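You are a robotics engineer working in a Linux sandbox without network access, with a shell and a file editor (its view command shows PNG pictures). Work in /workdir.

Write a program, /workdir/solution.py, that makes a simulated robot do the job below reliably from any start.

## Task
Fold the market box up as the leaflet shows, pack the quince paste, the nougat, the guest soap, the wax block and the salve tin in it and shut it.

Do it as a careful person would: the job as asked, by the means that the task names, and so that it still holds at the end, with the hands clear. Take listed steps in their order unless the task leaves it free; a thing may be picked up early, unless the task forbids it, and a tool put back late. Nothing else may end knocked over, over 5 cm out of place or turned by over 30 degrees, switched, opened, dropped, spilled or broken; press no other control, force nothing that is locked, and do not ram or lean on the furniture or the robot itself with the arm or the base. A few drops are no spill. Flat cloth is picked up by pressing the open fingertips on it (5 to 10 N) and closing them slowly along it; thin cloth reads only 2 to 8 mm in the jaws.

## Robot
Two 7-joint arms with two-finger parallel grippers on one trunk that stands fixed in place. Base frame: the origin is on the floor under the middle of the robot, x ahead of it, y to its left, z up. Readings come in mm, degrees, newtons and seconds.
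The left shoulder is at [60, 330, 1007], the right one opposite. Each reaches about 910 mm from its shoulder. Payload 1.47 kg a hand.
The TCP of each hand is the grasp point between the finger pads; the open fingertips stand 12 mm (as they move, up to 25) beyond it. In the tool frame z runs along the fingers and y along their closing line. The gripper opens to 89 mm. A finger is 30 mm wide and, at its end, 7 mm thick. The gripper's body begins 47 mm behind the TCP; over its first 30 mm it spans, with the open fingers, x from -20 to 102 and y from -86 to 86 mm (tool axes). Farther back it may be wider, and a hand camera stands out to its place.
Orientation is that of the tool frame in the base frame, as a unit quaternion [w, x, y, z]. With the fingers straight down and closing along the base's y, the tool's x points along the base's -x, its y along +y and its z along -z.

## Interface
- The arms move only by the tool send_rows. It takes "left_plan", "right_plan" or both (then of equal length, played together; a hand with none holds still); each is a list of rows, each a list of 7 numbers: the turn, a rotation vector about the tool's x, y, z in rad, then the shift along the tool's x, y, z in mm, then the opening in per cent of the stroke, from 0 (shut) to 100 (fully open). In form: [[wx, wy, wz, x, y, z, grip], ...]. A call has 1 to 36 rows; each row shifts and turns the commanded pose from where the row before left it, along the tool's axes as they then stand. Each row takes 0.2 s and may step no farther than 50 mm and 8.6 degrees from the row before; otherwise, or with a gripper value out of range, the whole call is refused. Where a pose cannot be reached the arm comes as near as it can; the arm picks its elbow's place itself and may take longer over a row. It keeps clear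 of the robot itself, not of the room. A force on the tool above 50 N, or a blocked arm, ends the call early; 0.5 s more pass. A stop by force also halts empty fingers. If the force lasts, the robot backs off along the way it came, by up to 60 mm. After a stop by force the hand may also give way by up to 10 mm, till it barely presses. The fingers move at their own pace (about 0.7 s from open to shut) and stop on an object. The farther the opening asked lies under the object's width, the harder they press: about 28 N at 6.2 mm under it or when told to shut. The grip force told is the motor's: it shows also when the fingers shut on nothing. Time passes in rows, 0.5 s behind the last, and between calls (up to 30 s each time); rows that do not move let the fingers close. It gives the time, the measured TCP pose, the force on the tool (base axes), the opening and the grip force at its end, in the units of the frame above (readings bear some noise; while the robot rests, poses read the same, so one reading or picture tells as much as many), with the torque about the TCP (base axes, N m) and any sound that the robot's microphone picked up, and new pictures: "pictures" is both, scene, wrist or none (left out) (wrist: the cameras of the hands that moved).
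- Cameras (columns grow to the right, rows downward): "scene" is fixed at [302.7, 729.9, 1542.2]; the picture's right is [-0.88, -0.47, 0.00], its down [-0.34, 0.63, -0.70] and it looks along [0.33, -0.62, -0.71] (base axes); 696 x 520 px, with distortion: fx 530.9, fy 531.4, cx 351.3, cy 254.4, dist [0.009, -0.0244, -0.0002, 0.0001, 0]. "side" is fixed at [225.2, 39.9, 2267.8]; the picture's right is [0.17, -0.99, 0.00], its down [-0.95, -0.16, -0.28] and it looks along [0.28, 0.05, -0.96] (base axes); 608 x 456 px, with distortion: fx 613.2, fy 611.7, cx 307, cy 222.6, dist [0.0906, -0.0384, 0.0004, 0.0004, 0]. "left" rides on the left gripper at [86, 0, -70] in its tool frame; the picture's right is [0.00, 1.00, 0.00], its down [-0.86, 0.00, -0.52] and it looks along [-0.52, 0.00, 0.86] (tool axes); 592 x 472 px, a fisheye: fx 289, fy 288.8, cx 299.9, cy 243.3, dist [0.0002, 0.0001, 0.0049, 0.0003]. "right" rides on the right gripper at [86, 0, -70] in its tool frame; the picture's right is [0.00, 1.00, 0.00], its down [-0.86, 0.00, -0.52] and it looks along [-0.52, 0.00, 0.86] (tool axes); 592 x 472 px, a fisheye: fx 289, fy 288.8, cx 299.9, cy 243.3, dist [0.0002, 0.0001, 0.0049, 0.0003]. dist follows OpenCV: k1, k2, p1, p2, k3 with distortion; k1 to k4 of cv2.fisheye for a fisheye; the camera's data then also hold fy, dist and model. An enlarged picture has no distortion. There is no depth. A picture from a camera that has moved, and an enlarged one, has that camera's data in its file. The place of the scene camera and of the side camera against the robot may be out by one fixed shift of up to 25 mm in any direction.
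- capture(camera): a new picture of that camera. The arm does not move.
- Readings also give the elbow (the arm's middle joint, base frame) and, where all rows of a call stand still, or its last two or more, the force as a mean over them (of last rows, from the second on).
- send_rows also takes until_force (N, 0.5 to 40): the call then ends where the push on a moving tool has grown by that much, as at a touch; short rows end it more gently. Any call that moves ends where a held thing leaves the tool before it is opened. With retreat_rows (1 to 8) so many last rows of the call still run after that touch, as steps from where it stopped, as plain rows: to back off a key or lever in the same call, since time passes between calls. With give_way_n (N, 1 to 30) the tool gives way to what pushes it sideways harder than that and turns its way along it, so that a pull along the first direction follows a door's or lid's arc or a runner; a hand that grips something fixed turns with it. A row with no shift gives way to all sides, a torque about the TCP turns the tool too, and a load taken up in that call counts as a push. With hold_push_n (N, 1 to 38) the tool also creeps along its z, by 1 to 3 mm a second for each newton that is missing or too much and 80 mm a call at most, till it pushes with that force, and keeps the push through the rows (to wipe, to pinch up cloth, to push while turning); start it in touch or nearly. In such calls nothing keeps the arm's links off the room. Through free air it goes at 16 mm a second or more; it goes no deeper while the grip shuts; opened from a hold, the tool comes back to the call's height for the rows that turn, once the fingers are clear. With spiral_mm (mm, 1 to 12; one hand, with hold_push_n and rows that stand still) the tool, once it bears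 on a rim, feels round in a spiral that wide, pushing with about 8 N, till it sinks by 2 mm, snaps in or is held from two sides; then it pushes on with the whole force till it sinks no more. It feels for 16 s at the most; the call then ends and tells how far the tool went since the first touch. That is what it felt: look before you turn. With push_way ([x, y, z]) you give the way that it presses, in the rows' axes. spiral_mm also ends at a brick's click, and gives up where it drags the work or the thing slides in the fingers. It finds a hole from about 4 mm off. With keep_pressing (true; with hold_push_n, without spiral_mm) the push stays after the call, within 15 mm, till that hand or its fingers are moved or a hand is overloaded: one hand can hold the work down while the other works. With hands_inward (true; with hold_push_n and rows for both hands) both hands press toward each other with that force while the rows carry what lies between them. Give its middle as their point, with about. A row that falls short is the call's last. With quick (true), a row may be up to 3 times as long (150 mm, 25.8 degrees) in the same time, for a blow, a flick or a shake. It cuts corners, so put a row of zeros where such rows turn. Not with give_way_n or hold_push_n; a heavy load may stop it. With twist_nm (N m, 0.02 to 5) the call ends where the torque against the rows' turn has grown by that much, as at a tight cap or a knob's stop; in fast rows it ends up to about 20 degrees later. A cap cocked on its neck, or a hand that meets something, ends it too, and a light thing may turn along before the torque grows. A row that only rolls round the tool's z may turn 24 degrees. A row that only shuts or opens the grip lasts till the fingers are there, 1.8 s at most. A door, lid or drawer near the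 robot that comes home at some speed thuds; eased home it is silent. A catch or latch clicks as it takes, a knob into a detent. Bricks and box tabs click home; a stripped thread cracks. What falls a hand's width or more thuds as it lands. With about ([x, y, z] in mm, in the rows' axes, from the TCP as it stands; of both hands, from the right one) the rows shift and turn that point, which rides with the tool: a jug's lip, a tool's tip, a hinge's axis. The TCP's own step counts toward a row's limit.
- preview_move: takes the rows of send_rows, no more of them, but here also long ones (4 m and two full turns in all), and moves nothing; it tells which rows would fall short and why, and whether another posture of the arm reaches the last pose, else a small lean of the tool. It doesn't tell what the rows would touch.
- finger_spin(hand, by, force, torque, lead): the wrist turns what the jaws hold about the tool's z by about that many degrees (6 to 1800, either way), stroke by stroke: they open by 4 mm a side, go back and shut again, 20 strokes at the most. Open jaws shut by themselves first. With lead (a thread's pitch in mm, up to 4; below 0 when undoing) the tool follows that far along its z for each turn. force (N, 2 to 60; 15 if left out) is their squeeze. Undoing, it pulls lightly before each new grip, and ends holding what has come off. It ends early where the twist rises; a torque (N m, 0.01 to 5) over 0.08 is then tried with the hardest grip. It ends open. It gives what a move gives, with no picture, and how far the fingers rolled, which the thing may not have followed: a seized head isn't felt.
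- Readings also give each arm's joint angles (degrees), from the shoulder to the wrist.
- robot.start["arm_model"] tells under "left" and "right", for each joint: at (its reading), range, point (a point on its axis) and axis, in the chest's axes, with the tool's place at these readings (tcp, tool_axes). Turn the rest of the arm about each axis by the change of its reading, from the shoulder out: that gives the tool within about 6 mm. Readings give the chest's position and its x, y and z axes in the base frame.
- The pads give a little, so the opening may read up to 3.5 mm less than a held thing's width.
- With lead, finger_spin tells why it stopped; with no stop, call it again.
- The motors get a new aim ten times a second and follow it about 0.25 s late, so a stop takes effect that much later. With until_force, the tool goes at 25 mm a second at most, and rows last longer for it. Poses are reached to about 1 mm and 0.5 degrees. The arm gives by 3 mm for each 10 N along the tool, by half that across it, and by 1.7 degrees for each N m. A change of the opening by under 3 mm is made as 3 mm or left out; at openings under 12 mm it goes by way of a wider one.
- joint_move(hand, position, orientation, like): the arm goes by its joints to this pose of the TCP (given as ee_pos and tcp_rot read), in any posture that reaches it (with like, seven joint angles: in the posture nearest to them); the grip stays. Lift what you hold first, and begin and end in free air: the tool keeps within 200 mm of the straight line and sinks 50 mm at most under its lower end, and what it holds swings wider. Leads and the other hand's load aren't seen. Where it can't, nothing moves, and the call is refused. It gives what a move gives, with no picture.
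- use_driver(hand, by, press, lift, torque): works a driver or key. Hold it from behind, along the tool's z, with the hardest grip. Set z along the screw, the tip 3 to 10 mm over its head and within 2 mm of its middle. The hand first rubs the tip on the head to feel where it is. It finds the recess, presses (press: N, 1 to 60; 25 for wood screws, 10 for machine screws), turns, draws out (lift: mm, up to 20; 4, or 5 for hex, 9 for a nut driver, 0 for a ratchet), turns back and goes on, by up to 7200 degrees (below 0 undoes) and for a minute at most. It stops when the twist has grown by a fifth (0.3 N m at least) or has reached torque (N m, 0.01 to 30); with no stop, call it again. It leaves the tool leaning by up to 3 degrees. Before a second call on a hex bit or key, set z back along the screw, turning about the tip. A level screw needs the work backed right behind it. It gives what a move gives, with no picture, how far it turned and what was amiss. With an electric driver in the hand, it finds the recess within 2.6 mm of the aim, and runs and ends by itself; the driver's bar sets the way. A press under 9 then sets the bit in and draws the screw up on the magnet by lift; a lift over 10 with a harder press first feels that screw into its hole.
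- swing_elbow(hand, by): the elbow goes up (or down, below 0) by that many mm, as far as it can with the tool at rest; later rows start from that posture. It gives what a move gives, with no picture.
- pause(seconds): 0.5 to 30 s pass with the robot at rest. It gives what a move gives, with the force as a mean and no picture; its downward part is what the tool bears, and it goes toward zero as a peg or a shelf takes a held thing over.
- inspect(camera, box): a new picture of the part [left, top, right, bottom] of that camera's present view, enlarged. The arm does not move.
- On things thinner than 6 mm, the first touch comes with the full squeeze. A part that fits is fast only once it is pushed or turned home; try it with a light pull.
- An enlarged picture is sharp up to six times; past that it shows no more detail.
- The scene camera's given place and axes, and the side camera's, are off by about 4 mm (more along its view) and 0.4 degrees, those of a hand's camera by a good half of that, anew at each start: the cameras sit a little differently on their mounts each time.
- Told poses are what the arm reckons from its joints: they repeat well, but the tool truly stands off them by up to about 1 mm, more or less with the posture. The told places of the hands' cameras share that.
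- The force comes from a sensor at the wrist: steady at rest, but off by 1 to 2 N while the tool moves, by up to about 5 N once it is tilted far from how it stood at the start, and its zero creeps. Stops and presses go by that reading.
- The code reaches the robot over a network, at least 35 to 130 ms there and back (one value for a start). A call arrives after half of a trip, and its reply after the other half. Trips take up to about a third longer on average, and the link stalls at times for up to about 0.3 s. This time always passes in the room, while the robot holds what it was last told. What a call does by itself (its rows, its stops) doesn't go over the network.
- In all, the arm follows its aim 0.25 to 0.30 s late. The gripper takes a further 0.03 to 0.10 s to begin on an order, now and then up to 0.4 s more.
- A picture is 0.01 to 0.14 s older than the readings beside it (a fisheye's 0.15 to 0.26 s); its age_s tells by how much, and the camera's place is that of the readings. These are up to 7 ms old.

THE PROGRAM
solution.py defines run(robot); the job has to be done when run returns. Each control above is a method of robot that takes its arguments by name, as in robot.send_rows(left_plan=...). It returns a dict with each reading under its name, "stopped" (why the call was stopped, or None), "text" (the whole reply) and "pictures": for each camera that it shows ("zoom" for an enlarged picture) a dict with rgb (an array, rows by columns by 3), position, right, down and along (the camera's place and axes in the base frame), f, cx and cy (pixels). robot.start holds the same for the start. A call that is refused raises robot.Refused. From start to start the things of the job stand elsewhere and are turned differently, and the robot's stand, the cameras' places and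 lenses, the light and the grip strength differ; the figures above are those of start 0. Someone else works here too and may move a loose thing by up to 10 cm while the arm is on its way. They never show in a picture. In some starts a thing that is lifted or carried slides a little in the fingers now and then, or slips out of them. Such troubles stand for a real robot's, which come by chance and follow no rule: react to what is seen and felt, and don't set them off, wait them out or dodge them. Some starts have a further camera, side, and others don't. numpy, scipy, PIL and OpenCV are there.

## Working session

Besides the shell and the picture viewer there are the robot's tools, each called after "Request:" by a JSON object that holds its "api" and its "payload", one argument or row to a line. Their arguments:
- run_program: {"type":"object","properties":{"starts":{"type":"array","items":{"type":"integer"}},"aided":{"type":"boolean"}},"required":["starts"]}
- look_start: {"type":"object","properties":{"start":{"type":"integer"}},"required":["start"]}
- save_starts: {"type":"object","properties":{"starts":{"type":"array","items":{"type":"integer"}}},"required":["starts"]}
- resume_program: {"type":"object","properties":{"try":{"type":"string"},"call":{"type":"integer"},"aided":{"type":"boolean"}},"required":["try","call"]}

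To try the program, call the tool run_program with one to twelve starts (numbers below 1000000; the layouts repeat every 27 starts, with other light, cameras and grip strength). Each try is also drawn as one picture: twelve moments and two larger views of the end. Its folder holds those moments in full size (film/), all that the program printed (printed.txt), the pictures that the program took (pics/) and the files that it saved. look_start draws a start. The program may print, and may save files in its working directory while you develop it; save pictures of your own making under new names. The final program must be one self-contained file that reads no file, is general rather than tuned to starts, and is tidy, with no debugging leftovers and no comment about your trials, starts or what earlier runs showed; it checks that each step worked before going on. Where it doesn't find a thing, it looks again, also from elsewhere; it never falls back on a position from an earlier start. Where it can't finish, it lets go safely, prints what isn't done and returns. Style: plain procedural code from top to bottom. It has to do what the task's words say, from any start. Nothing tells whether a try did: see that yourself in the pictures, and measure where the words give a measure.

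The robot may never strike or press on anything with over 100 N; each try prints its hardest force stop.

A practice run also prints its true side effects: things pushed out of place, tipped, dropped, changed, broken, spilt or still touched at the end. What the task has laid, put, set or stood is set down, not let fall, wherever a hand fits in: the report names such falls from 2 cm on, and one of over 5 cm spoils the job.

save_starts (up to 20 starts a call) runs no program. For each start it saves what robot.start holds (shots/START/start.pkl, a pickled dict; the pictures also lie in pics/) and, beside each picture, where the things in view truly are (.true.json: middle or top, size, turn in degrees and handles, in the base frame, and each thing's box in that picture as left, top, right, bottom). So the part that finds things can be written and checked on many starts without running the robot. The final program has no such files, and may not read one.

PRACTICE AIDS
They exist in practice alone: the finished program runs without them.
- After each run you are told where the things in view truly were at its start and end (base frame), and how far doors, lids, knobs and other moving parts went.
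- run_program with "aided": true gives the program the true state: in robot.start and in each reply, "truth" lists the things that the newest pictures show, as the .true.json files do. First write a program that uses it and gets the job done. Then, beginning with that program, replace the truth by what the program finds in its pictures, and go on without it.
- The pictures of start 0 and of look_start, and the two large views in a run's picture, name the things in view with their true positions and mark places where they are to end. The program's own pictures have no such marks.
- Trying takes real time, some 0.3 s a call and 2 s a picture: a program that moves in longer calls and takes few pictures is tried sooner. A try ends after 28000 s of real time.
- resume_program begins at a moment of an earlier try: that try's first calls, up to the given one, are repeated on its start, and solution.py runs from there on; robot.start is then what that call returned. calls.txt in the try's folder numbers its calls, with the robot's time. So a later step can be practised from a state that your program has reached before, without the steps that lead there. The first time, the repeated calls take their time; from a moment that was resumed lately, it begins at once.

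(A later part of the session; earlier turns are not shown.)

```bash
cd /workdir && cat src/a_base.py src/c_move.py
```

```text
"""Fold the market box, pack the five goods in it and shut it.

Box frame: origin in the middle of the base on the table, y toward the lid, z up.
Lengths are in mm and angles in degrees. A hand's aim is (TCP, rotation, opening).
"""
import contextlib
import re
import time

import cv2
import numpy as np
from scipy.optimize import least_squares
from scipy.spatial.transform import Rotation

HANDS = ('left', 'right')
SHOULDER = {'left': np.array([60., 330., 1007.]), 'right': np.array([60., -330., 1007.])}
OPEN = 88.8
S = {}


class Stuck(Exception):
    """A step did not work."""


def give_up(reason):
    raise Stuck(reason)


# ---------------------------------------------------------------- geometry

def vec(*a):
    return np.array(a, float)


def unit(v):
    v = np.asarray(v, float)
    return v / (np.linalg.norm(v, axis=-1, keepdims=True) + 1e-12)


def excess(x):
    return np.maximum(x, 0)


def sind(a):
    return np.sin(np.radians(a))


def cosd(a):
    return np.cos(np.radians(a))


def bearing(v):
    return np.degrees(np.arctan2(v[1], v[0]))


def wrap(a, period=360):
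    return (a + period / 2) % period - period / 2


def rot(axis, a):
    return cv2.Rodrigues(unit(axis) * np.radians(a))[0]


def rz(a):
    return rot([0, 0, 1], a)


def frame(z, x):
    z = unit(z)
    x = unit(np.asarray(x, float) - z * (z @ x))
    return np.column_stack([x, np.cross(z, x), z])


def down(a):
    """Fingers straight down, the camera toward the bearing a."""
    return frame([0, 0, -1], [cosd(a), sind(a), 0])


def lean(toward, a):
    """Turn that leans the hand's upper end toward a bearing."""
    return rot([-sind(toward), cosd(toward), 0], a)


def inside(polygon, points):
    """Which of the points lie in the polygon."""
    x, y = points[..., 0], points[..., 1]
    result = np.zeros(x.shape, bool)
    for (x0, y0), (x1, y1) in zip(polygon, np.roll(polygon, -1, 0)):
        if y0 != y1:
            result ^= ((y0 > y) != (y1 > y)) & (x < x0 + (y - y0) * (x1 - x0) / (y1 - y0))
    return result


def tip_ahead(gap):
    """How far the fingertips stand beyond the TCP."""
    return float(np.interp(gap, [0, 11, 22, 33, 44, 55, 66.7, 78, OPEN],
                           [24.9, 25.6, 25.8, 25.3, 24.2, 22.4, 20, 16.7, 12.5]))


def hand_blocks(gap):
    """The hand as blocks (low corner, high corner) in the tool frame."""
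    t, g = tip_ahead(gap), gap / 2
    blocks = [((-26, -53, -170), (26, 53, -46)), ((-57, -25, -122), (0, 25, -82))]
    for s in (-1, 1):
        for y0, y1, z0, z1 in ((g, g + 7, t - 16, t), (g, g + 15, t - 50, t - 14),
                               (g - 8, g + 26, t - 62, t - 44), (10, 53 + .38 * gap, -70, t - 58)):
            blocks.append(((-16, min(s * y0, s * y1), z0), (16, max(s * y0, s * y1), z1)))
    return np.array(blocks, float)


# ---------------------------------------------------------------- the blank

def mirrored(points):
    return [(-x, y) for x, y in points]


def both_ways(points):
    return points + mirrored(points)[::-1]


def box_panels():
    """name: (parent, a point of the hinge, its axis, the outline as it lies flat)."""
    panels = {
        'base': (None, (0, 0), (1, 0), both_ways([(86.3, -70.7), (86.3, 70.7)])),
        'front': ('base', (0, -70.7), (-1, 0), both_ways([(86, -70.7), (86, -121.1)])),
        'rim': ('front', (0, -121.1), (-1, 0), both_ways([(85, -121.1), (85, -126.8)])),
        'inner': ('rim', (0, -126.8), (-1, 0), both_ways([(84, -126.8), (81, -177.2)])),
        'back': ('base', (0, 70.7), (1, 0), both_ways([(86, 70.7), (86, 121.1)])),
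        'lid': ('back', (0, 121.1), (1, 0), both_ways([(82.5, 121.1), (82.5, 253.7)])),
        'flap': ('lid', (0, 253.7), (1, 0), both_ways([(78, 253.7), (66, 296.4)]))}
    for side, s in (('right', 1), ('left', -1)):
        flip = list if s > 0 else mirrored
        panels[side + ' side'] = ('base', (s * 86.3, 0), (0, -s), flip(
            [(86.3, -67.6), (137, -67.6), (137, 67.6), (86.3, 67.6)]))
        panels[side + ' front ear'] = (side + ' side', (0, -67.6), (-1, 0), flip(
            [(89, -67.6), (89, -129), (125.3, -129), (135.3, -109), (135.3, -67.6)]))
        panels[side + ' back ear'] = (side + ' side', (0, 67.6), (1, 0), flip(
            [(89, 67.6), (89, 124.2), (125.3, 124.2), (135.3, 104.2), (135.3, 67.6)]))
        panels[side + ' wing'] = ('lid', (s * 82, 0), (0, -s), flip(
            [(82, 126.5), (91, 128), (100, 134), (108, 142), (117, 157), (125.5, 174), (125.5, 231), (82, 247.5)]))
    return {name: (*p[:3], np.array(p[3], float)) for name, p in panels.items()}


PANELS = box_panels()


def folded(angles):
    """For each panel the turn and shift that take it from the flat blank to its place in the box frame."""
    places = {}
    for name, (parent, point, axis, _) in PANELS.items():
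        R, t = places.get(parent, (np.eye(3), vec(0, 0, .9)))
        Q, p = rot([*axis, 0], angles.get(name, 0)), vec(*point, 0)
        places[name] = (R @ Q, t + R @ (p - Q @ p))
    return places


def on_blank(points):
    return np.any([inside(p[3], points) for p in PANELS.values()], 0)


def panel_edges(name, step=6):
    """Points along a panel's outline, their outward normals, and whether the flat blank ends there."""
    corners = PANELS[name][3]
    points, normals = [], []
    for a, b in zip(corners, np.roll(corners, -1, 0)):
        length = np.linalg.norm(b - a)
        normal = unit([b[1] - a[1], a[0] - b[0]])
        normal *= np.sign(normal @ (a - corners.mean(0)))
        count = int(length / step)
        points += [a + (b - a) * (i + .5) / count for i in range(count)]
        normals += [normal] * count
    points, normals = np.array(points), np.array(normals)
    free = ~on_blank(points + 2 * normals) & ~on_blank(points + 6 * normals)
    return np.pad(points, ((0, 0), (0, 1))), np.pad(normals, ((0, 0), (0, 1))), free


EDGES = {name: panel_edges(name) for name in PANELS}
RIM = np.vstack([points[free, :2] for points, _, free in EDGES.values()])


def set_box(x, y, yaw):
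    S['box'] = vec(x, y, yaw)


def W(p):
    """Box frame to base frame."""
    x, y, yaw = S['box']
    return np.asarray(p, float) @ rz(yaw).T + (x, y, S['table'])


def L(p):
    """Base frame to box frame."""
    x, y, yaw = S['box']
    return (np.asarray(p, float) - (x, y, S['table'])) @ rz(yaw)



# ---------------------------------------------------------------- moving

def call(name, **arguments):
    reply = getattr(S['robot'], name)(**arguments)
    S['reply'] = {**S['reply'], **reply}
    S['clicks'] += ''.join(re.findall(r'heard:.*', reply['text'])).count('click')
    return reply


def gap_of(hand):
    return S['reply'][hand + '_finger_gap']


def tip_at(p, R, gap=0):
    """Aim that puts the middle between the fingertips at a point of the base frame."""
    return np.asarray(p, float) - R[:, 2] * tip_ahead(gap), R, gap


def tip(p, R, gap=0):
    """The same in the box frame."""
    return tip_at(W(p), rz(S['box'][2]) @ R, gap)


def finger(p, side, R, gap):
    """Aim that puts the tip of the finger on the given side at p."""
    return tip(np.asarray(p, float) - R[:, 1] * np.sign(R[:, 1] @ side) * (gap / 2 + 3.3), R, gap)


def touch(p, normal, R):
    """Aim at which the shut fingers' rounded end touches a face at p."""
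    d = -R.T @ normal
    corner = vec(11.5 * np.tanh(8 * d[0]), 6.5 * np.tanh(8 * d[1]), -4)
    return tip(p - R @ (corner + 4 * vec(d[0], 0, d[2]) / max(np.hypot(d[0], d[2]), .3)), R)


def tip_drop(R):
    """How far the lowest corner of the shut fingertips lies under their middle."""
    return 11.5 * abs(R[2, 0]) + 4 * (np.hypot(R[2, 0], R[2, 2]) - abs(R[2, 2])) + 6.5 * abs(R[2, 1])


def here(hand, shift=(0, 0, 0), gap=None):
    """Aim at a shift, in the box's axes, from where the hand is."""
    p, R = pose(hand)
    return p + rz(S['box'][2]) @ shift, R, S['gap'][hand] if gap is None else gap


def within_reach(hand, p, R, gap):
    """An aim, drawn in toward the shoulder if the arm would be stretched."""
    arm = p - 247 * R[:, 2] - SHOULDER[hand]
    level = np.linalg.norm(arm[:2])
    return p - unit(arm * (1, 1, 0)) * max(0, level - np.sqrt(710 ** 2 - arm[2] ** 2)), R, gap


def raised(hand, height):
    """Aim above the hand, with the fingertips that high over the table."""
    p, R = pose(hand)
    return within_reach(hand, p + (0, 0, max(5, S['table'] + height - p[2] - 25 * R[2, 2])), R, S['gap'][hand])


def turn_between(a, b):
    return Rotation.from_matrix(a[1].T @ b[1]).as_rotvec()


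def row(a, b):
    return [float(v) for v in (*turn_between(a, b), *(a[1].T @ (b[0] - a[0])), np.clip(b[2] / OPEN * 100, 0, 100))]


def lay_out(starts, aims, step, turn):
    """Cut the hands' lists of aims into steps of a row each, the hands keeping pace."""
    ways = {hand: [starts[hand]] for hand in aims}
    for i in range(max(map(len, aims.values()))):
        legs = {hand: (ways[hand][-1], aims[hand][min(i, len(aims[hand]) - 1)]) for hand in aims}
        size = max(max(np.linalg.norm(b[0] - a[0]) / step, np.degrees(np.linalg.norm(turn_between(a, b))) / turn)
                   for a, b in legs.values())
        count = max(1, int(np.ceil(size - 1e-6)))
        for hand, (a, b) in legs.items():
            w = turn_between(a, b)
            ways[hand] += [(a[0] + (b[0] - a[0]) * s, a[1] @ cv2.Rodrigues(w * s)[0], b[2])
                           for s in np.arange(1, count + 1) / count]
    return ways


def go(left=None, right=None, step=45, turn=8.4, rest=0, onward=False, holding=False, short_ok=False, **options):
    """Move through aims. With onward the rows go on from the last aim, not from the pose that a load has bent."""
    aims = {h: a if isinstance(a, list) else [a] for h, a in zip(HANDS, (left, right)) if a is not None}
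    aims = {h: a + a[-1:] * (max(map(len, aims.values())) - len(a) + rest) for h, a in aims.items()}
    while True:
        starts = {h: S['aim'][h] if onward and h in S['aim'] else (*pose(h), S['gap'][h]) for h in aims}
        ways = lay_out(starts, aims, step, turn)
        total = len(next(iter(ways.values()))) - 1
        done = min(total, 36)
        reply = call('send_rows', **options,
                     **{h + '_plan': [row(a, b) for a, b in zip(way[:done], way[1:])] for h, way in ways.items()})
        stop, short = reply['stopped'] or '', 'out of reach' in reply['text']
        if stop:
            done = min(done, int(re.search(r'stopped in row (\d+)|$', reply['text']).group(1) or done))
        for hand, way in ways.items():
            S['gap'][hand], S['aim'][hand] = way[done][2], way[done]
            if stop or short:
                del S['aim'][hand]
        if 'left the tool' in stop and not holding:
            done = min(done, total - 1)
        elif stop and 'as was asked' not in stop and 'left the tool' not in stop:
            raise Stuck(stop)
        elif short and not short_ok:
            raise Stuck(re.search(r'.*out of reach.*', reply['text']).group())
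        elif stop or short or done == total:
            return reply
        aims, onward = {h: way[done + 1:] for h, way in ways.items()}, True


def outward(hand, p):
    return bearing(np.asarray(p)[:2] - SHOULDER[hand][:2])


def tilt_and_yaw(hand, aim, twist=0):
    """Split an aim's rotation into a lean and a bearing, taken on the side that the wrist's range allows."""
    p, R = aim[:2]
    axis = np.cross((0, 0, -1), R[:, 2])
    tilt = unit(axis) * np.arctan2(np.linalg.norm(axis), -R[2, 2])
    middle = outward(hand, p - 247 * R[:, 2]) + twist
    return tilt, middle + wrap(bearing(cv2.Rodrigues(-tilt)[0] @ R[:, 0]) - middle)


def fly(left=None, right=None, speed=2, **options):
    """Move through free air, turning the way round that keeps the last joint off its ends."""
    ways = {}
    for hand, aims in zip(HANDS, (left, right)):
        if aims is None:
            continue
        a = (*pose(hand), S['gap'][hand])
        tilt_a, yaw_a = tilt_and_yaw(hand, a, S['reply'][hand + '_joint angles'][6] * (1 if hand == 'left' else -1))
        ways[hand] = []
        for b in aims if isinstance(aims, list) else [aims]:
            tilt_b, yaw_b = (tilt_a, yaw_a) if np.allclose(a[1], b[1]) else tilt_and_yaw(hand, b)
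            angle = np.hypot(yaw_b - yaw_a, np.degrees(np.linalg.norm(tilt_b - tilt_a)))
            count = max(1, int(np.ceil(max(np.linalg.norm(b[0] - a[0]) / 45, angle / 7.5) / speed)))
            for s in np.arange(1, count + 1) / count:
                R = cv2.Rodrigues(tilt_a + (tilt_b - tilt_a) * s)[0] @ down(yaw_a + (yaw_b - yaw_a) * s)
                ways[hand].append((a[0] + (b[0] - a[0]) * s, R, b[2]))
            a, tilt_a, yaw_a = b, tilt_b, yaw_b
    if speed > 1:
        options['quick'] = True
    go(**ways, step=49 * speed, turn=8.5 * speed, **options)
    if any(np.linalg.norm(pose(hand)[0] - way[-1][0]) > 2 for hand, way in ways.items()):
        call('pause', seconds=.7)


def unwind(*hands):
    """Rows let an elbow wander and may turn a wrist over: bring them back, with the hand upright. For free air."""
    for hand in hands:
        p, R = pose(hand)
        mirror = 1 if hand == 'right' else -1
        toward, yaw = outward(hand, p - 247 * R[:, 2]), tilt_and_yaw(hand, (p, R))[1]
        natural = vec(mirror * toward - 30, 28, 30, 110, 0, 55, mirror * (toward - yaw))
        upright = np.roll(Rotation.from_matrix(down(yaw)).as_quat(), 1).tolist()
        for share in (1, .5, 1, .3, .5, 1):
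            joints = vec(*S['reply'][hand + '_joint angles'])
            if abs(joints[2] - 20) < 25 and abs(joints[4]) < 100 and joints[5] > 0:
                break
            with contextlib.suppress(S['robot'].Refused):
                call('joint_move', hand=hand, position=p.tolist(), orientation=upright,
                     like=(joints + share * (natural - joints)).tolist())


def fly_high(height, speed=2, **aims):
    """Rise and move to aims well over the table. An arm whose posture makes it fall short is unwound and sent on."""
    for last in (False, False, True):
        fly(**{hand: [raised(hand, height), aim] for hand, aim in aims.items()}, speed=speed, short_ok=not last)
        unwind(*aims)
        if all(hand in S['aim'] for hand in aims):
            return


def press_down(hand, force):
    """Press on what lies under the hand, take out the sideways strain, and keep pressing till the hand is moved."""
    way = [float(v) for v in pose(hand)[1].T @ (0, 0, -1)]
    free = vec(*S['reply'][hand + '_force'])
    go(**{hand: here(hand)}, rest=2, hold_push_n=force, keep_pressing=True, push_way=way)
    p, R, gap = here(hand)
    strain = (S['reply'][hand + '_force'] - free) * (1, 1, 0)
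    go(**{hand: (p + strain / 4, R, gap)}, rest=1, hold_push_n=force, keep_pressing=True, push_way=way)
    del S['aim'][hand]


def parked(hand):
    """The way to where a hand waits, beside the work."""
    return [raised(hand, 150), tip_at((430, SHOULDER[hand][1] * 1.1, S['table'] + 240), down(0))]


def look(*hands):
    """Views from the hands' cameras, once these have come to rest."""
    time.sleep(.3)
    views = []
    for hand in hands:
        call('capture', camera=hand)
        views.append(make_view(hand, S['reply']))
    return views


def locate(views, *hinges):
    """Fit the box and the named hinges to views; nothing is changed where they don't show it about as expected.

    Fewer edges have to be found where even a wide search leads back to the expected place.
    """
    before = S['box'], S['angles']
    for reaches, enough in (((8, 4, 2.5, 2), .6), ((24, 16, 12, 8, 4, 2.5, 2), .5)):
        S['angles'] = dict(before[1])
        share = fit_box(views, PANELS, hinges, reaches)
        if share > .6 or share > enough and np.abs((S['box'] - before[0]) * (1, 1, 2)).max() < 5:
            return True
        S['box'], S['angles'] = before
    return False


def from_above(*hands, height=250):
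    """Views from well above the box."""
    middle = W((0, 80 * abs(sind(S['box'][2])), height))
    fly_high(170, **{h: within_reach(h, *tip_at(middle + (0, 100 * s, 0), down(60 * s), S['gap'][h]))
                     for h, s in zip(HANDS, (1, -1)) if h in hands})
    return look(*hands)


def overview(*hands):
    """Find the box from above, even if it has been moved. Gives the views."""
    for height in (250, 310):
        views = from_above(*hands, height=height)
        before = S['box']
        if locate(views) or search_box(views) > .55:
            return views
        S['box'] = before
    raise Stuck('the box is not to be seen')


def bent(views, hinge, angle, leeway):
    """Whether the views show the box with a hinge standing at about this angle."""
    S['angles'][hinge] = angle
    found = locate(views)
    seen = scan_hinge(views, hinge)
    if abs(seen - angle) > leeway:
        S['angles'][hinge] = seen
    return found and abs(seen - angle) <= leeway


def holds(hand):
    return S['gap'][hand] == 0 and gap_of(hand) > 1


def let_go(hand):
    """Open the hand if it grips something, and lift it over the walls."""
    if holds(hand):
        go(**{hand: here(hand, gap=min(gap_of(hand) + 30, OPEN))}, rest=1)
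        if hand + ' side' in S['angles'] and S['angles'].get('inner', 0) < 80:
            S['angles'][hand + ' side'] = 70
    go(**{hand: raised(hand, 72)})


def put_down(hand):
    """Lower a good that the hand may be carrying till it bears, and ease the fingers."""
    if holds(hand) and gap_of(hand) > 25:
        p, R = pose(hand)
        go(**{hand: (vec(p[0], p[1], S['table'] + 26), R, 0)}, step=5, until_force=3, holding=True, short_ok=True)
    go(**{hand: here(hand, gap=min(gap_of(hand) + 14, OPEN))}, rest=2, short_ok=True)


def persist(what, attempt, *arguments):
    """Repeat an attempt till its own check shows that it has worked, looking afresh before each repeat."""
    for turn in range(3):
        try:
            if turn:
                let_go('right')
                let_go('left')
                overview(*HANDS)
            if attempt(*arguments):
                return
        except Stuck as trouble:
            print('A try was broken off: %s.' % trouble)
    raise Stuck(what)
```

```bash
cd /workdir && cat src/b_see.py
```

```text
# ---------------------------------------------------------------- cameras

def camera(view, errors=None):
    """Place and axes (right, down, along as columns) of a view, less the error of the camera's mount."""
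    e = (S['mount'] if errors is None else errors)[view['hand']]
    return view['position'] + view['axes'] @ e[:3], view['axes'] @ cv2.Rodrigues(np.radians(e[3:]))[0]


def pixels(view, local):
    """Fisheye projection of points given in the camera's axes."""
    x, y, z = np.moveaxis(local, -1, 0)
    r = np.hypot(x, y) + 1e-9
    t = np.arctan2(r, z)
    t = t * np.polyval([*view['dist'][::-1], 1], np.minimum(t, 1.5) ** 2) / r
    return np.stack([view['cx'] + view['f'] * x * t, view['cy'] + view['fy'] * y * t], -1)


def project(view, points, errors=None):
    position, axes = camera(view, errors)
    return pixels(view, (points - position) @ axes)


def sample(image, uv):
    flat = uv.reshape(-1, uv.shape[-2], 2).astype(np.float32)
    values = cv2.remap(image, flat[..., 0], flat[..., 1], cv2.INTER_LINEAR)
    return values.reshape(uv.shape[:-1] + image.shape[2:])


def pose(hand, reply=None):
    reply = reply or S['reply']
    w, x, y, z = reply[hand + '_tcp_rot']
    return vec(*reply[hand + '_ee_pos']), Rotation.from_quat([x, y, z, w]).as_matrix()


def other(hand):
    return HANDS[hand == 'left']


def make_view(hand, reply):
    """A hand camera's picture, with what the robot itself hides in it."""
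    view = dict(reply['pictures'][hand], hand=hand)
    view['position'] = vec(*view['position'])
    view['axes'] = np.column_stack([view['right'], view['down'], view['along']])
    view['log'] = np.log(view['rgb'].astype(np.float32) + 4)
    height, width = view['rgb'].shape[:2]
    clear = np.zeros((height, width), np.uint8)
    cv2.circle(clear, (int(view['cx']), int(view['cy'])), int(view['f'] * 1.0), 1, -1)
    p, R = pose(hand, reply)
    steps = np.stack(np.meshgrid(*[np.linspace(0, 1, 5)] * 3), -1).reshape(-1, 3)
    for low, high in hand_blocks(reply[hand + '_finger_gap']):
        local = ((low - 1.5 + steps * (high - low + 3)) @ R.T + p - view['position']) @ view['axes']
        cv2.fillConvexPoly(clear, cv2.convexHull(pixels(view, local).astype(np.int32)), 0)
    clear[:3] = clear[-3:] = 0
    view['clear'] = clear
    p, R = pose(other(hand), reply)
    gap = reply[other(hand) + '_finger_gap']
    wrist, elbow = p - 247 * R[:, 2], vec(*reply[other(hand) + '_elbow'])
    view['arm'] = [(p + R @ (0, s * y, z), r) for s in (-1, 1)
                   for y, z, r in ((gap / 2 + 3, 12, 20), (gap / 2 + 7, -12, 24), (gap / 2 + 15, -40, 40))]
    view['arm'] += [(p + R @ (0, 0, -z), 62) for z in (90, 130, 170, 210)] + [(p + R @ (90, 0, -85), 35)]
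    view['arm'] += [(wrist + (elbow - wrist) * s, 75) for s in np.linspace(0, 1, 7)]
    return view


def visible(view, points):
    """Which points are in the picture and not behind the robot."""
    seen = sample(view['clear'].astype(np.float32), project(view, points)) > .99
    rays = points - view['position']
    length = np.linalg.norm(rays, axis=-1)
    for centre, radius in view['arm']:
        along = np.clip(rays @ (centre - view['position']) / length ** 2, 0, 1)
        seen &= np.linalg.norm(along[..., None] * rays + view['position'] - centre, axis=-1) > radius
    return seen


def grid(x0, x1, y0, y1, step, height=0):
    """Points of a level plane; rows run along x and columns along y."""
    x, y = np.meshgrid(np.arange(x0, x1, step), np.arange(y0, y1, step), indexing='ij')
    return np.stack([x, y, np.full(x.shape, S['table'] + height)], -1).astype(float)


def tones(view, points):
    """Brightness, redness and yellowness at points, as logarithms against the table's wood."""
    if 'wood' not in view:
        near = edge_x(0) + 20 if 'edge' in S else 540
        spots = grid(near, 1000, -450, 550, 12)
        bare = room(spots) > 5 if 'room' in S else spots[..., 0] < near + 260
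        values = sample(view['log'], project(view, spots))[visible(view, spots) & bare]
        if len(values) < 30:
            raise Stuck('the table is not in view')
        low, high = np.percentile(values[:, 1], [15, 50])
        view['wood'] = np.median(values[(values[:, 1] >= low) & (values[:, 1] <= high)], 0)
    r, g, b = np.moveaxis(sample(view['log'], project(view, points)) - view['wood'], -1, 0)
    return np.stack([g, r - g, g - b], -1)


def plan_view(views, points):
    """The views' tones merged at the points, the nearer camera counting more, and where any view saw."""
    total, weight = 0, 0
    for view in views:
        w = visible(view, points) * (400 / np.linalg.norm(points - view['position'], axis=-1)) ** 8
        total, weight = total + w[..., None] * tones(view, points), weight + w
    return total / (weight[..., None] + 1e-12), weight > 0


# ---------------------------------------------------------------- finding the box

def model_edges(view, angles, names):
    """The named panels' edge points that the view sees, as {name: (flat points, flat normals)}."""
    places = folded(angles)
    eye = L(view['position'])
    chosen = {}
    for name in names:
        R, t = places[name]
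        points, normals, free = EDGES[name]
        children = [n for n in PANELS if PANELS[n][0] == name] + [name] * (name != 'base')
        for child in children:
            _, point, axis, _ = PANELS[child]
            on_hinge = abs((points[:, :2] - point) @ (axis[1], -axis[0])) < 1
            free = free | on_hinge & (abs(angles.get(child, 0)) > 40)
        if abs((R @ (0, 0, 1))[2]) < .9:
            free = free | ~on_blank(points[:, :2] + 1.5 * normals[:, :2])
        facing = unit(eye - points @ R.T - t) @ R[:, 2]
        points = points + np.outer(np.sign(facing), (0, 0, .9))
        placed = points @ R.T + t
        seen = free & visible(view, W(placed))
        for cover, (Q, u) in places.items():
            if cover != name:
                a, b = (eye - u) @ Q, (placed - u) @ Q
                crossing = a[2] / (a[2] - b[:, 2] + 1e-9)
                hit = (crossing > 0) & (crossing < 1) & (abs(b[:, 2]) > 1.5)
                seen &= ~(hit & inside(PANELS[cover][3], a + crossing[:, None] * (b - a)))
        if seen.any():
            chosen[name] = (points[seen], normals[seen])
    return chosen


def place_edges(chosen, angles, box, table):
    """Base-frame points and normals of chosen edges."""
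    places = folded(angles)
    points = np.vstack([p @ places[n][0].T + places[n][1] for n, (p, _) in chosen.items()])
    normals = np.vstack([v @ places[n][0].T for n, (_, v) in chosen.items()])
    tangents = np.vstack([np.cross(v, (0, 0, 1)) @ places[n][0].T for n, (_, v) in chosen.items()])
    R = rz(box[2])
    return points @ R.T + (box[0], box[1], table), normals @ R.T, tangents @ R.T


def across(view, points, normals, tangents):
    """Picture places of edge points and the picture directions that lead across the edge, off the card."""
    uv = project(view, points)
    way = unit(project(view, points + tangents) - uv)[:, ::-1] * (1, -1)
    return uv, way * np.where(((project(view, points + normals) - uv) * way).sum(1) < 0, -1, 1)[:, None]


def edge_steps(view, uv, way, reach):
    """Offsets along each way, and how steeply the brightness falls there."""
    offsets = np.arange(-reach - 2, reach + 2.1, .5)
    line = uv[:, None] + offsets[:, None] * way[:, None]
    aside = way[:, None, ::-1] * (1, -1)
    green = view['rgb'][..., 1].astype(np.float32)
    profile = sum(sample(green, line + k * aside) for k in (-1.2, 0, 1.2)) / 3 + 8
    fall = (profile[:, 2:-6] + profile[:, 3:-5] - profile[:, 5:-3] - profile[:, 6:-2])
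    return offsets[4:-4], fall / (profile[:, :-8] + profile[:, 8:])


def fit_box(views, names, hinges=(), reaches=(8, 4, 2.5, 2), calibrate=False):
    """Move the box's model, with the named hinges, onto the edges in the views. Gives the share that is found."""
    angles = S['angles']
    prior = np.r_[S['box'], 0, [angles.get(h, 0) for h in hinges]]
    spread = np.r_[30, 30, 15, .5, [12] * len(hinges)]
    now = prior.copy()
    if calibrate:
        now = np.r_[now, S['table'], S['mount']['left'], S['mount']['right']]
        prior = np.r_[prior, S['table'], np.zeros(12)]
        spread = np.r_[spread, S['table doubt'], ([2] * 3 + [.25] * 3) * 2]

    def unpack(v):
        bent = dict(angles, **dict(zip(hinges, v[4:])))
        if calibrate:
            return v[:3], bent, v[-13], {'left': v[-12:-6], 'right': v[-6:]}
        return v[:3], bent, S['table'], S['mount']

    def misses(v):
        box, bent, table, mount = unpack(v)
        parts = [((project(view, place_edges(chosen, bent, box, table)[0], mount) - target) * way).sum(1) + v[3]
                 for view, chosen, target, way, *_ in matches]
        return np.concatenate(parts)

    def residuals(v):
        return np.r_[misses(v) * weights, (v - prior) / spread * 1.5]

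    share = 0
    for reach in reaches:
        matches = []
        for view in views:
            chosen = model_edges(view, angles, names)
            if chosen:
                edges = place_edges(chosen, angles, S['box'], S['table'])
                uv, way = across(view, *edges)
                offsets, fall = edge_steps(view, uv, way, reach)
                flat = edges[0][:, 2] < S['table'] + 3
                fall = np.where(flat[:, None], fall, np.maximum(fall, -.7 * fall))
                best = (np.minimum(fall, .2) + .1 * fall - .06 * (offsets / reach) ** 2).argmax(1)
                near = np.maximum(fall, 0) ** 4 * (abs(offsets - offsets[best, None]) < 1.3) + 1e-12
                shift = (near * offsets).sum(1) / near.sum(1)
                strength = np.clip((fall[np.arange(len(best)), best] - .03) / .07, 0, 1)
                near = np.maximum(view['f'] * 1.4 / np.linalg.norm(edges[0] - view['position'], axis=1), 1.2)
                matches.append((view, chosen, uv + way * shift[:, None], way, strength, near))
        if sum(len(m[2]) for m in matches) < 20:
            return 0
        strength = np.concatenate([m[4] for m in matches])
        for scale in (reach, reach / 2, max(.5, reach / 4)):
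            weights = strength / np.sqrt(1 + (misses(now) / scale) ** 2)
            now = least_squares(residuals, now, method='lm', x_scale=spread, max_nfev=3 * len(now) + 4).x
        S['box'], bent, S['table'], S['mount'] = unpack(now)
        angles.update(bent)
        share = np.mean((abs(misses(now)) < np.concatenate([m[5] for m in matches])) & (strength > .3))
    return share


def carried_by(hinge):
    """A panel and all the panels that turn with it."""
    names = [hinge]
    for name, (parent, *_) in PANELS.items():
        names += [name] * (parent in names)
    return names


def scan_hinge(views, hinge):
    """The angle, out of all that a hinge may have, at which the views best show the edges that turn with it."""
    scores = []
    for a in range(0, 121, 2):
        angles, found = dict(S['angles'], **{hinge: a}), [[]]
        for view in views:
            chosen = model_edges(view, angles, carried_by(hinge))
            if chosen:
                _, fall = edge_steps(view, *across(view, *place_edges(chosen, angles, S['box'], S['table'])), 3)
                found.append(np.clip((np.maximum(fall, -.7 * fall).max(1) - .03) / .1, 0, 1))
        found = np.concatenate(found)
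        scores.append(((found - .35).sum() / np.sqrt(len(found) + 10), a))
    return max(scores)[1]


def search_box(views):
    """Search around the box's last place for where its outline stands out light from the table."""
    shifts = np.stack(np.meshgrid(*[np.arange(-126, 127, 6.)] * 2, [0]), -1).reshape(-1, 1, 3)
    chosen = [model_edges(view, S['angles'], PANELS) for view in views]
    found = []
    for turn in range(-30, 31, 3):
        score = np.zeros(len(shifts))
        for view, edges in zip(views, chosen):
            if edges:
                turned = S['box'] + (0, 0, turn)
                points, normals, _ = (v[::3] for v in place_edges(edges, S['angles'], turned, S['table']))
                light = np.where(view['clear'], cv2.GaussianBlur(view['log'][..., 1], (0, 0), 2), np.nan)
                light = np.pad(light[:-1, :-1].astype(np.float32), ((0, 1), (0, 1)), constant_values=np.nan)
                inner, outer = (sample(light, project(view, points + s * normals + shifts)) for s in (-5, 5))
                score += np.clip(np.nan_to_num(inner - outer) * (outer > 0), -.4, .4).sum(1)
        found.append((score.max(), *shifts[score.argmax(), 0, :2], turn))
    S['box'] = S['box'] + max(found)[1:]
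    return fit_box(views, PANELS, reaches=(12, 8, 4, 2.5, 2))


def find_blank(views):
    """Search the whole table for the flat blank. Gives the share of its outline that is found."""
    step = 5
    points = grid(200, 1050, -600, 700, step)
    tone, seen = plan_view(views, points)
    card = (seen * np.clip(np.minimum((tone[..., 0] - .35) / .15, (.01 - tone[..., 1]) / .04), -1, 1))
    around = np.stack(np.meshgrid(*[np.arange(-70, 71) * step] * 2, indexing='ij'), -1)
    found = []
    for yaw in range(0, 360, 4):
        shape = on_blank(around @ rz(yaw)[:2, :2]).astype(np.uint8)
        stencil = 2.6 * shape - 1.6 * cv2.dilate(shape, np.ones((11, 11), np.uint8))
        score = cv2.filter2D(card, -1, stencil, borderType=cv2.BORDER_CONSTANT)
        at = np.unravel_index(score.argmax(), score.shape)
        found.append((score[at], *points[at][:2], wrap(yaw)))
    first = max(found)
    second = max(f for f in found if abs(wrap(f[3] - first[3])) > 90)
    fits = []
    for _, *box in (first, second):
        set_box(*box)
        fits.append((fit_box(views, PANELS, reaches=(10, 5, 3)), *S['box']))
    set_box(*max(fits)[1:])
    return fit_box(views, PANELS, reaches=(3, 2), calibrate=True)


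# ---------------------------------------------------------------- the table

def edge_x(y):
    """Where the table's near edge lies."""
    return S['edge'][0] + S['edge'][1] * y


def find_edge(views):
    """Find the table's near edge, where the redder floor gives way to the wood. Gives how clear it is."""
    step = 2
    points = grid(250, 640, -330, 450, step)
    local = L(points)[..., :2]
    card = cv2.dilate(on_blank(local).astype(np.uint8), np.ones((9, 9), np.uint8)) > 0
    total = np.zeros(points.shape[:2], np.float32)
    for view in views:
        tone = tones(view, points)
        good = visible(view, points) & ~card & (points[..., 0] < view['position'][0] + 10)
        floor = np.clip(np.hypot(tone[..., 1], tone[..., 2]) / .09, 0, 1).astype(np.float32)
        change = cv2.filter2D(floor, -1, np.repeat([[1.], [-1.]], 10, 0) / 10)
        total += change * cv2.erode(good.astype(np.uint8), np.ones((21, 1), np.uint8))
    rows, columns = np.indices(total.shape).astype(np.float32)
    lines = []
    for slope in np.arange(-.25, .25, .004):
        score = cv2.remap(total, columns, rows + np.float32(slope * points[..., 1] / step), cv2.INTER_LINEAR).mean(1)
        lines.append((score.max(), points[score.argmax(), 0, 0] - step / 2, slope))
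    score, *S['edge'] = max(lines)
    return score


def map_table(views):
    """How far each spot of the table is from anything that is not bare wood, the box or one of the goods."""
    points = grid(200, 1100, -700, 800, 4)
    free = np.zeros(points.shape[:2], bool)
    for view in views:
        tone = tones(view, points)
        free |= visible(view, points) & (tone[..., 0] < .45) & (np.hypot(tone[..., 1], tone[..., 2]) < .075)
    free |= cv2.dilate(on_blank(L(points)[..., :2]).astype(np.uint8), np.ones((5, 5), np.uint8)) > 0
    for x, y, _ in S['goods'].values():
        free |= np.hypot(points[..., 0] - x, points[..., 1] - y) < 48
    free = cv2.medianBlur(free.astype(np.uint8), 7)
    free[points[..., 0] < edge_x(points[..., 1]) + 15] = 1
    _, parts, stats, _ = cv2.connectedComponentsWithStats(1 - free)
    free[stats[parts, cv2.CC_STAT_AREA] < 150] = 1
    S['room'] = 4 * (cv2.distanceTransform(free, cv2.DIST_L2, 5) - cv2.distanceTransform(1 - free, cv2.DIST_L2, 5))


def room(points):
    """Distance from the leaflet, the wall and the table's ends."""
    cells = np.round((np.asarray(points)[..., :2] - (200, -700)) / 4).astype(int)
    cells = np.clip(cells, 0, np.array(S['room'].shape) - 1)
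    return S['room'][cells[..., 0], cells[..., 1]]


# ---------------------------------------------------------------- the goods

def block(length, width):
    return vec(length / 2, width / 2) * [(1, 1), (-1, 1), (-1, -1), (1, -1)]


def regular(corners, radius):
    a = np.arange(corners) * 360 / corners
    return radius * np.column_stack([cosd(a), sind(a)])


HEIGHT = 20
# A good's outline and the turn that repeats it; the outline, hue and least depth of its coloured face, and how far
# down the colour goes; the ways to grip it as (bearing of the closing line, width), the first of them for packing;
# its place in the box.
GOODS = {
    'quince paste': dict(outline=block(70, 36), repeat=180, face=block(70, 36), hue=(10, 48), depth=.3, skirt=20,
                         grips=((90, 36), (0, 70)), slot=(39, -27)),
    'nougat': dict(outline=block(70, 34), repeat=180, face=block(70, 34), hue=(130, 195), depth=.24, skirt=20,
                   grips=((90, 34), (0, 70)), slot=(-39, -27)),
    'wax block': dict(outline=regular(6, 24), repeat=60, face=regular(6, 24), hue=(60, 110), depth=.3, skirt=20,
                      grips=((0, 42),), slot=(-52, 25)),
    'salve tin': dict(outline=regular(24, 23), repeat=15, face=regular(24, 23), hue=(335, 368), depth=.42, skirt=7,
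                      grips=((0, 46),), slot=(52, 25)),
    'guest soap': dict(outline=block(56, 40), repeat=180, face=block(40, 28), hue=(205, 250), depth=.26, skirt=0,
                       grips=((0, 56), (90, 40)), slot=(0, 30))}


def colour_mask(name, tone):
    hue = np.degrees(np.arctan2(tone[..., 2], tone[..., 1]))
    low, high = GOODS[name]['hue']
    mask = ((hue - low) % 360 < high - low) & (np.hypot(tone[..., 1], tone[..., 2]) > GOODS[name]['depth'])
    return mask & (tone[..., 0] > (-.4 if name == 'guest soap' else -1.4))


def outside_silhouette(outline, skirt, points, place, eye):
    """How far points of the level of its top lie outside a good's silhouette; eye is relative to that level."""
    top = outline @ rz(place[2])[:2, :2].T + place[:2]
    foot = eye[:2] + (top - eye[:2]) * eye[2] / (eye[2] + skirt)
    sides = np.roll(top, -1, 0) - top
    normals = unit(np.vstack([sides, eye[:2] - place[:2], place[:2] - eye[:2]]))[:, ::-1] * (1, -1)
    return (points @ normals.T - (np.vstack([top, foot]) @ normals.T).max(0)).max(1)


def spot_good(name, view, points):
    """The best match for a good in a plan view: (misfit, [x, y, yaw]), or None."""
    good, step = GOODS[name], points[1, 0, 0] - points[0, 0, 0]
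    tone, seen = tones(view, points), visible(view, points) & (points[..., 0] > edge_x(points[..., 1]) - 20)
    mask = (colour_mask(name, tone) & seen).astype(np.uint8)
    mask = cv2.morphologyEx(mask, cv2.MORPH_OPEN, np.ones((2, 2), np.uint8), anchor=(0, 0), borderValue=0)
    mask = np.pad(mask[:-1, :-1], ((1, 0), (1, 0)))
    _, parts = cv2.connectedComponents(cv2.dilate(mask, np.ones((int(8 / step) | 1,) * 2, np.uint8)))
    sure = cv2.erode(seen.astype(np.uint8), np.ones((5, 5), np.uint8), borderValue=0)
    area = cv2.contourArea(good['face'].astype(np.float32))
    eye = view['position'] - (0, 0, points[0, 0, 2])

    def outside(place):
        return outside_silhouette(good['face'], good['skirt'], rim, place, eye)

    matches = []
    for part in np.flatnonzero(np.bincount((parts * mask).ravel())[1:] * step ** 2 > .2 * area) + 1:
        hull = cv2.convexHull(cv2.findNonZero((parts == part) * mask))
        filled = cv2.fillConvexPoly(np.zeros_like(mask), hull, 1)
        border = (filled > cv2.erode(filled, np.ones((3, 3), np.uint8))) & (mask > 0)
        rim = points[border & (sure > 0)][:, :2]
        around = cv2.dilate(filled, np.ones((5, 5), np.uint8)) > filled
        on_white = np.median(tone[around][:, 0]) > max(.15, np.median(tone[filled > 0][:, 0]) + .06)
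        sized = .45 < cv2.contourArea(hull) * step ** 2 / area < 2.4 and len(rim) * step > 60
        if sized and (on_white or name != 'guest soap'):
            middle = points[filled > 0][:, :2].mean(0)
            start = min((vec(*middle, a) for a in range(0, good['repeat'], 15)), key=lambda v: np.std(outside(v)))
            fit = least_squares(lambda v: np.r_[outside(v) - v[3], .1 * len(rim) ** .5 * v[3]],
                                np.r_[start, 0], loss='soft_l1', max_nfev=25)
            misfit = np.mean(abs(fit.fun)) + .4 * abs(fit.x[3]) + 3 * (1 - len(rim) / border.sum())
            matches.append((misfit, fit.x[:3]))
    return min(matches, key=lambda m: m[0], default=None)


def find_goods(views, names, points):
    """Look for goods within a plan grid at the level of their tops. Gives {name: [x, y, yaw]}."""
    found = {}
    for view in views:
        for name in names:
            match = spot_good(name, view, points)
            if match and match[0] < 3.5:
                misfit = match[0] + np.linalg.norm(match[1][:2] - view['position'][:2]) / 300
                found[name] = min(found.get(name, (np.inf,)), (misfit, match[1]), key=lambda m: m[0])
    return {name: place for name, (_, place) in found.items()}
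```

```bash
cd /workdir && cat dev/shim.py; cat dev/exp_tabs.py; cat tools/lt.sh tools/lg.sh; ls runs | tail -30
```

```text
# ======== development shim
import pickle as _pk, copy as _cp, glob as _gl, sys as _sys, traceback as _tb
_D = {'n': 0, 'T': {}, 'looks': [], 'marks': [], 'step': ''}
_call0, _go0, _look0, _fit0, _run0, _recheck0, _scan0 = call, go, look, fit_box, run, recheck, scan_hinge
_SHORT = {'left side': 'left side', 'front wall': 'front', 'wall top': 'rim', 'inner wall': 'inner', 'back wall': 'back', 'lid flap': 'flap',
          'right lid wing': 'right wing', 'left lid wing': 'left wing'}
def _state():
    st = {k: v for k, v in S.items() if k != 'robot'}
    st['reply'] = {k: v for k, v in S['reply'].items() if k not in ('pictures', 'text', 'truth')}
    return _cp.deepcopy(st)
def _note(r):
    for t in r.get('truth') or []:
        n = t['name'].replace('market box ', '')
        _D['T'][_SHORT.get(n, n)] = dict(t, t=r.get('t', S['reply']['t']))
def call(name, **kw):
    _D['n'] += 1
    q0 = {h: S['reply'][h + '_joint angles'] for h in HANDS}
    r = _call0(name, **kw); _note(r)
    if name not in ('capture', 'pause'):
        with open('calls.pkl', 'ab') as f_: _pk.dump((_D['n'], name, kw, q0, {k: v for k, v in r.items() if k not in ('pictures', 'truth')}), f_)
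    extra = [l for l in r['text'].split('\n') if l.startswith(('heard', 'stopped', 'stops')) or 'out of reach' in l or 'other arm' in l]
    if name not in ('capture', 'pause'):
        s = ''
        for h in HANDS:
            if h + '_plan' in kw:
                p, R = pose(h); g = gap_of(h); J = r[h + '_joint angles']
                s += ' %s%s F%s g%.1f' % (h[0].upper(), np.round(L(p + R[:, 2] * tip_ahead(g))).astype(int).tolist(), np.round(rz(-S['box'][2]) @ r[h + '_force']).astype(int).tolist(), g)
                if J[5] < 10: s += ' J6=%.0f' % J[5]
                if abs(J[0]) > 140: s += ' J1=%.0f' % J[0]
                if abs(J[6]) > 160: s += ' J7=%.0f' % J[6]
        f = _sys._getframe(1)
        while f.f_code.co_name in ('go', 'fly', 'call', '_go0'): f = f.f_back
        print(('#%d %.0fs %s' % (_D['n'], r['t'], f.f_code.co_name) + s).replace(', ', ','), ' | '.join(e[:130] for e in extra).replace('the force on the tool changed by as much as was asked', 'touch').split('; the commanded')[0])
    return r
def look(*hands):
    time.sleep(.3); views = []; replies = []
    for h in hands:
        call('capture', camera=h); views.append(make_view(h, S['reply']))
        replies.append((h, _D['n'], {k: v for k, v in S['reply']['pictures'][h].items() if k != 'rgb'}))
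    if SCENE and _sys._getframe(1).f_code.co_name not in ('survey_views', 'close_views', 'see_blank', 'take', 'pack_good', 'shift_good'): call('capture', camera='scene')
    _D['looks'].append(dict(S=_state(), cams=replies, T=_cp.deepcopy(_D['T']), by=[_sys._getframe(i).f_code.co_name for i in (1, 2)], step=_D['step']))
    _pk.dump(_D['looks'], open('looks.pkl', 'wb'))
    return views
def _truthline():
    b = _D['T'].get('market box')
    if not b: return ''
    e = rz(-b['yaw']) @ vec(*(S['box'][:2] - b['centre'][:2]), 0)
    return 'err(%.1f,%.1f,%.1f) tilt%d%s ' % (e[0], e[1], wrap(S['box'][2] - b['yaw']), b['tilt'], '' if b['t'] > S['reply']['t'] - 2 else ' OLD') + ' '.join(
        '%s=%.0f/%.0f' % (''.join(w[0] for w in n.split()) if ' ' in n else n, v['now'], S['angles'].get(n, 0)) for n, v in _D['T'].items()
        if 'now' in v and v['t'] > S['reply']['t'] - 2 and abs(v['now'] - S['angles'].get(n, 0)) > 3.5)
def fit_box(views, names, *a, **kw):
    b = S['box'].copy(); share = _fit0(views, names, *a, **kw)
    who = _sys._getframe(1).f_code.co_name
    if who == 'locate': who = '@' + _sys._getframe(2).f_code.co_name
    if who != 'find_blank' or kw.get('calibrate'):
        print('   fit %s L%d %.2f' % (who, len(_D['looks']) - 1, share), np.round(S['box'], 1).tolist(), 'z%.1f' % S['table'], 'moved', np.round(S['box'] - b, 1).tolist(), _truthline())
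    t = _D['T'].get('market box')
    if CHEAT and who[0] == '@' and t:
        if t['tilt'] < 5 and (np.abs(S['box'][:2] - t['centre'][:2]).max() > 2.5 or abs(wrap(S['box'][2] - t['yaw'])) > 1.5):
            set_box(*t['centre'][:2], t['yaw']); print('   CHEAT')
        elif t['tilt'] >= 5: S['box'] = b
        for n, v in _D['T'].items():
            if 'now' in v and v['t'] > S['reply']['t'] - 2 and n in S['angles']: S['angles'][n] = v['now']
    return share
def T(tag=''):
    call('capture', camera='scene'); b = _D['T']['market box']; e = L((*b['centre'][:2], 740))
    print('   T', tag, 'box at (%.0f,%.0f,%.1f) tilt%d' % (e[0], e[1], wrap(b['yaw'] - S['box'][2]), b['tilt']), ' '.join(
        '%s=%.0f' % (''.join(w[0] for w in n.split()) if ' ' in n else n, v['now']) for n, v in _D['T'].items() if 'now' in v and v['t'] > S['reply']['t'] - .5 and abs(v['now']) > 3),
        '|', ' '.join('%s F%s M%s g%.1f' % (h[0].upper(), np.round(rz(-S['box'][2]) @ S['reply'][h + '_force']).astype(int).tolist(), np.round(rz(-S['box'][2]) @ S['reply'][h + '_ft_torque'], 2).tolist(), gap_of(h)) for h in HANDS).replace(', ', ','))
def _gooderr(n, p):
    t = _D['T'].get(n)
    return '%s%s' % (n[:2], np.round(p).astype(int).tolist()) + (' err(%.1f,%.1f,%.0f) z%d tilt%d' % (*(p[:2] - t['centre'][:2]), wrap(p[2] - t['yaw'] + 30 * (n == 'wax block'), GOODS[n]['repeat']), t['centre'][2], t['tilt']) if t else '')
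def recheck(views, names):
    m = _recheck0(views, names)
    if names: print('   see L%d' % (len(_D['looks']) - 1), ' '.join(n + ' NONE' if n in m else _gooderr(n, S['goods'][n]) for n in names))
    return m
def scan_hinge(views, h):
    a = _scan0(views, h); t = _D['T'].get(h, {})
    print('   scan L%d %s %d true %s%s' % (len(_D['looks']) - 1, h, a, t.get('now'), ' OLD' * (t.get('t', 0) < S['reply']['t'] - 3)))
    return a
def _wrap(i, what, step):
    def f():
        if _D.get('resume') is not None:
            if i < _D['resume']['i']: return
            S.update(_D['resume']['S']); S['reply'].update(S['robot'].start); _D['n'] = _D['resume']['n']; _D['T'] = _D['resume']['T']; _D['resume'] = None
        if i > LAST: return
        _D['step'] = step.__name__
        _D['marks'].append(dict(i=i, S=_state(), n=_D['n'], T=_cp.deepcopy(_D['T']))); _pk.dump(_D['marks'], open('marks.pkl', 'wb'))
        print('==== STEP %d %s after call %d  wall %.0f' % (i, step.__name__, _D['n'], time.time() - _D['t0']))
        try: step()
        except Stuck: _tb.print_exc(limit=-3, file=_sys.stdout); call('capture', camera='scene'); raise
        if i == 0: print('   edge', np.round(S['edge'], 3), ' '.join(_gooderr(n, p) for n, p in S['goods'].items()))
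    return what, f
def run(robot):
    global print
    _D['t0'] = time.time(); log = open('log.txt', 'w', buffering=1); import builtins
    def print(*a, **k):
        builtins.print(*a, file=log)
        if str(a[0]).startswith(('Stopped', 'The ', 'wall', 'A try')): builtins.print(*a)
    _tb_print = _tb.print_exc
    _tb.print_exc = lambda limit=None, file=None: _tb_print(limit=limit, file=log)
    S['reply'] = dict(robot.start); _note(robot.start)
    if robot.start['t'] > .5:
        ms = [m for k in FROM.split() for f in _gl.glob('/workdir/runs/%s*/marks.pkl' % k) for m in _pk.load(open(f, 'rb'))]
        if EXP: ms += [dict(k, n=k['cams'][-1][1]) for r in FROM.split() for f in _gl.glob('/workdir/runs/%s*/looks.pkl' % r) for k in _pk.load(open(f, 'rb'))]
        _D['resume'] = min(ms, key=lambda m: abs(m['S']['reply']['t'] - robot.start['t']) + np.abs(np.array(m['S']['reply']['left_ee_pos']) - robot.start['left_ee_pos']).sum() / 10)
        if EXP: _D['resume']['i'] = EXP[0]; STEPS[EXP[0]] = ('experiment', EXP[1])
    STEPS[:] = [_wrap(i, *s) for i, s in enumerate(STEPS)]
    _run0(robot)
    print('wall %.0f sim %.0f' % (time.time() - _D['t0'], S['reply']['t']))

def exp():
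    S['aim'] = {}; S['gap'] = {h: gap_of(h) for h in HANDS}; S['gap']['right'] = 0; S['clicks'] = 0
    S['angles'] = {'front': 48, 'rim': 50, 'inner': 58, 'right side': 73, 'left side': 70, **{name: 90 for name in PANELS if 'ear' in name}}
    call('capture', camera='scene'); t = _D['T']['market box']; set_box(*t['centre'][:2], t['yaw']); T('start')
    overview(*HANDS)
    g = go
    def go2(*a, **k):
        r = g(*a, **k)
        if _sys._getframe(1).f_code.co_name in ('front_over', 'raise_front'): T()
        return r
    globals()['go'] = go2
    print('result', lock_front())
grep "^   T\|result\|heard\|fit\|Stuck\|reach" $(ls -d /workdir/runs/* | tail -1)/log.txt | sed 's/ [lr][bf]e=[0-9/]*//g; s/| L F.*R F/F/; s/ M\[.*\]//; s/\[[0-9.]*, [-0-9.]*, [-0-9.]*\] z7[0-9.]*//' | cut -c1-${1:-130}
#!/bin/bash
# lg.sh run from-step [width]: the log from a step on, without tracebacks
awk -v s="STEP $2 " 'index($0,s){p=1} p' $(ls -d /workdir/runs/$1* | head -1)/log.txt | grep -v '^  File\|^    \|^Traceback\|^<run\|withdraw\|^Stopped' | sed 's/ F\[-\?[01],-\?[01],-\?[01]\]//g; s/ g0.0//g; s/ tilt0//; s/stopped in row/row/; s/stops so far: [0-9]*, the hardest at [0-9]* N//' | cut -c1-${3:-165}
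073_start175
073_start176
073_start180
073_start182
073_start187
073_start188
075_start163
075_start31
075_start7
076_start190
076_start192
076_start193
076_start195
076_start198
076_start199
076_start200
076_start201
076_start204
076_start205
076_start206
076_start208
077_start192
077_start195
077_start199
077_start201
078_start199
079_start199
080_start199
081_start199
082_start199
```

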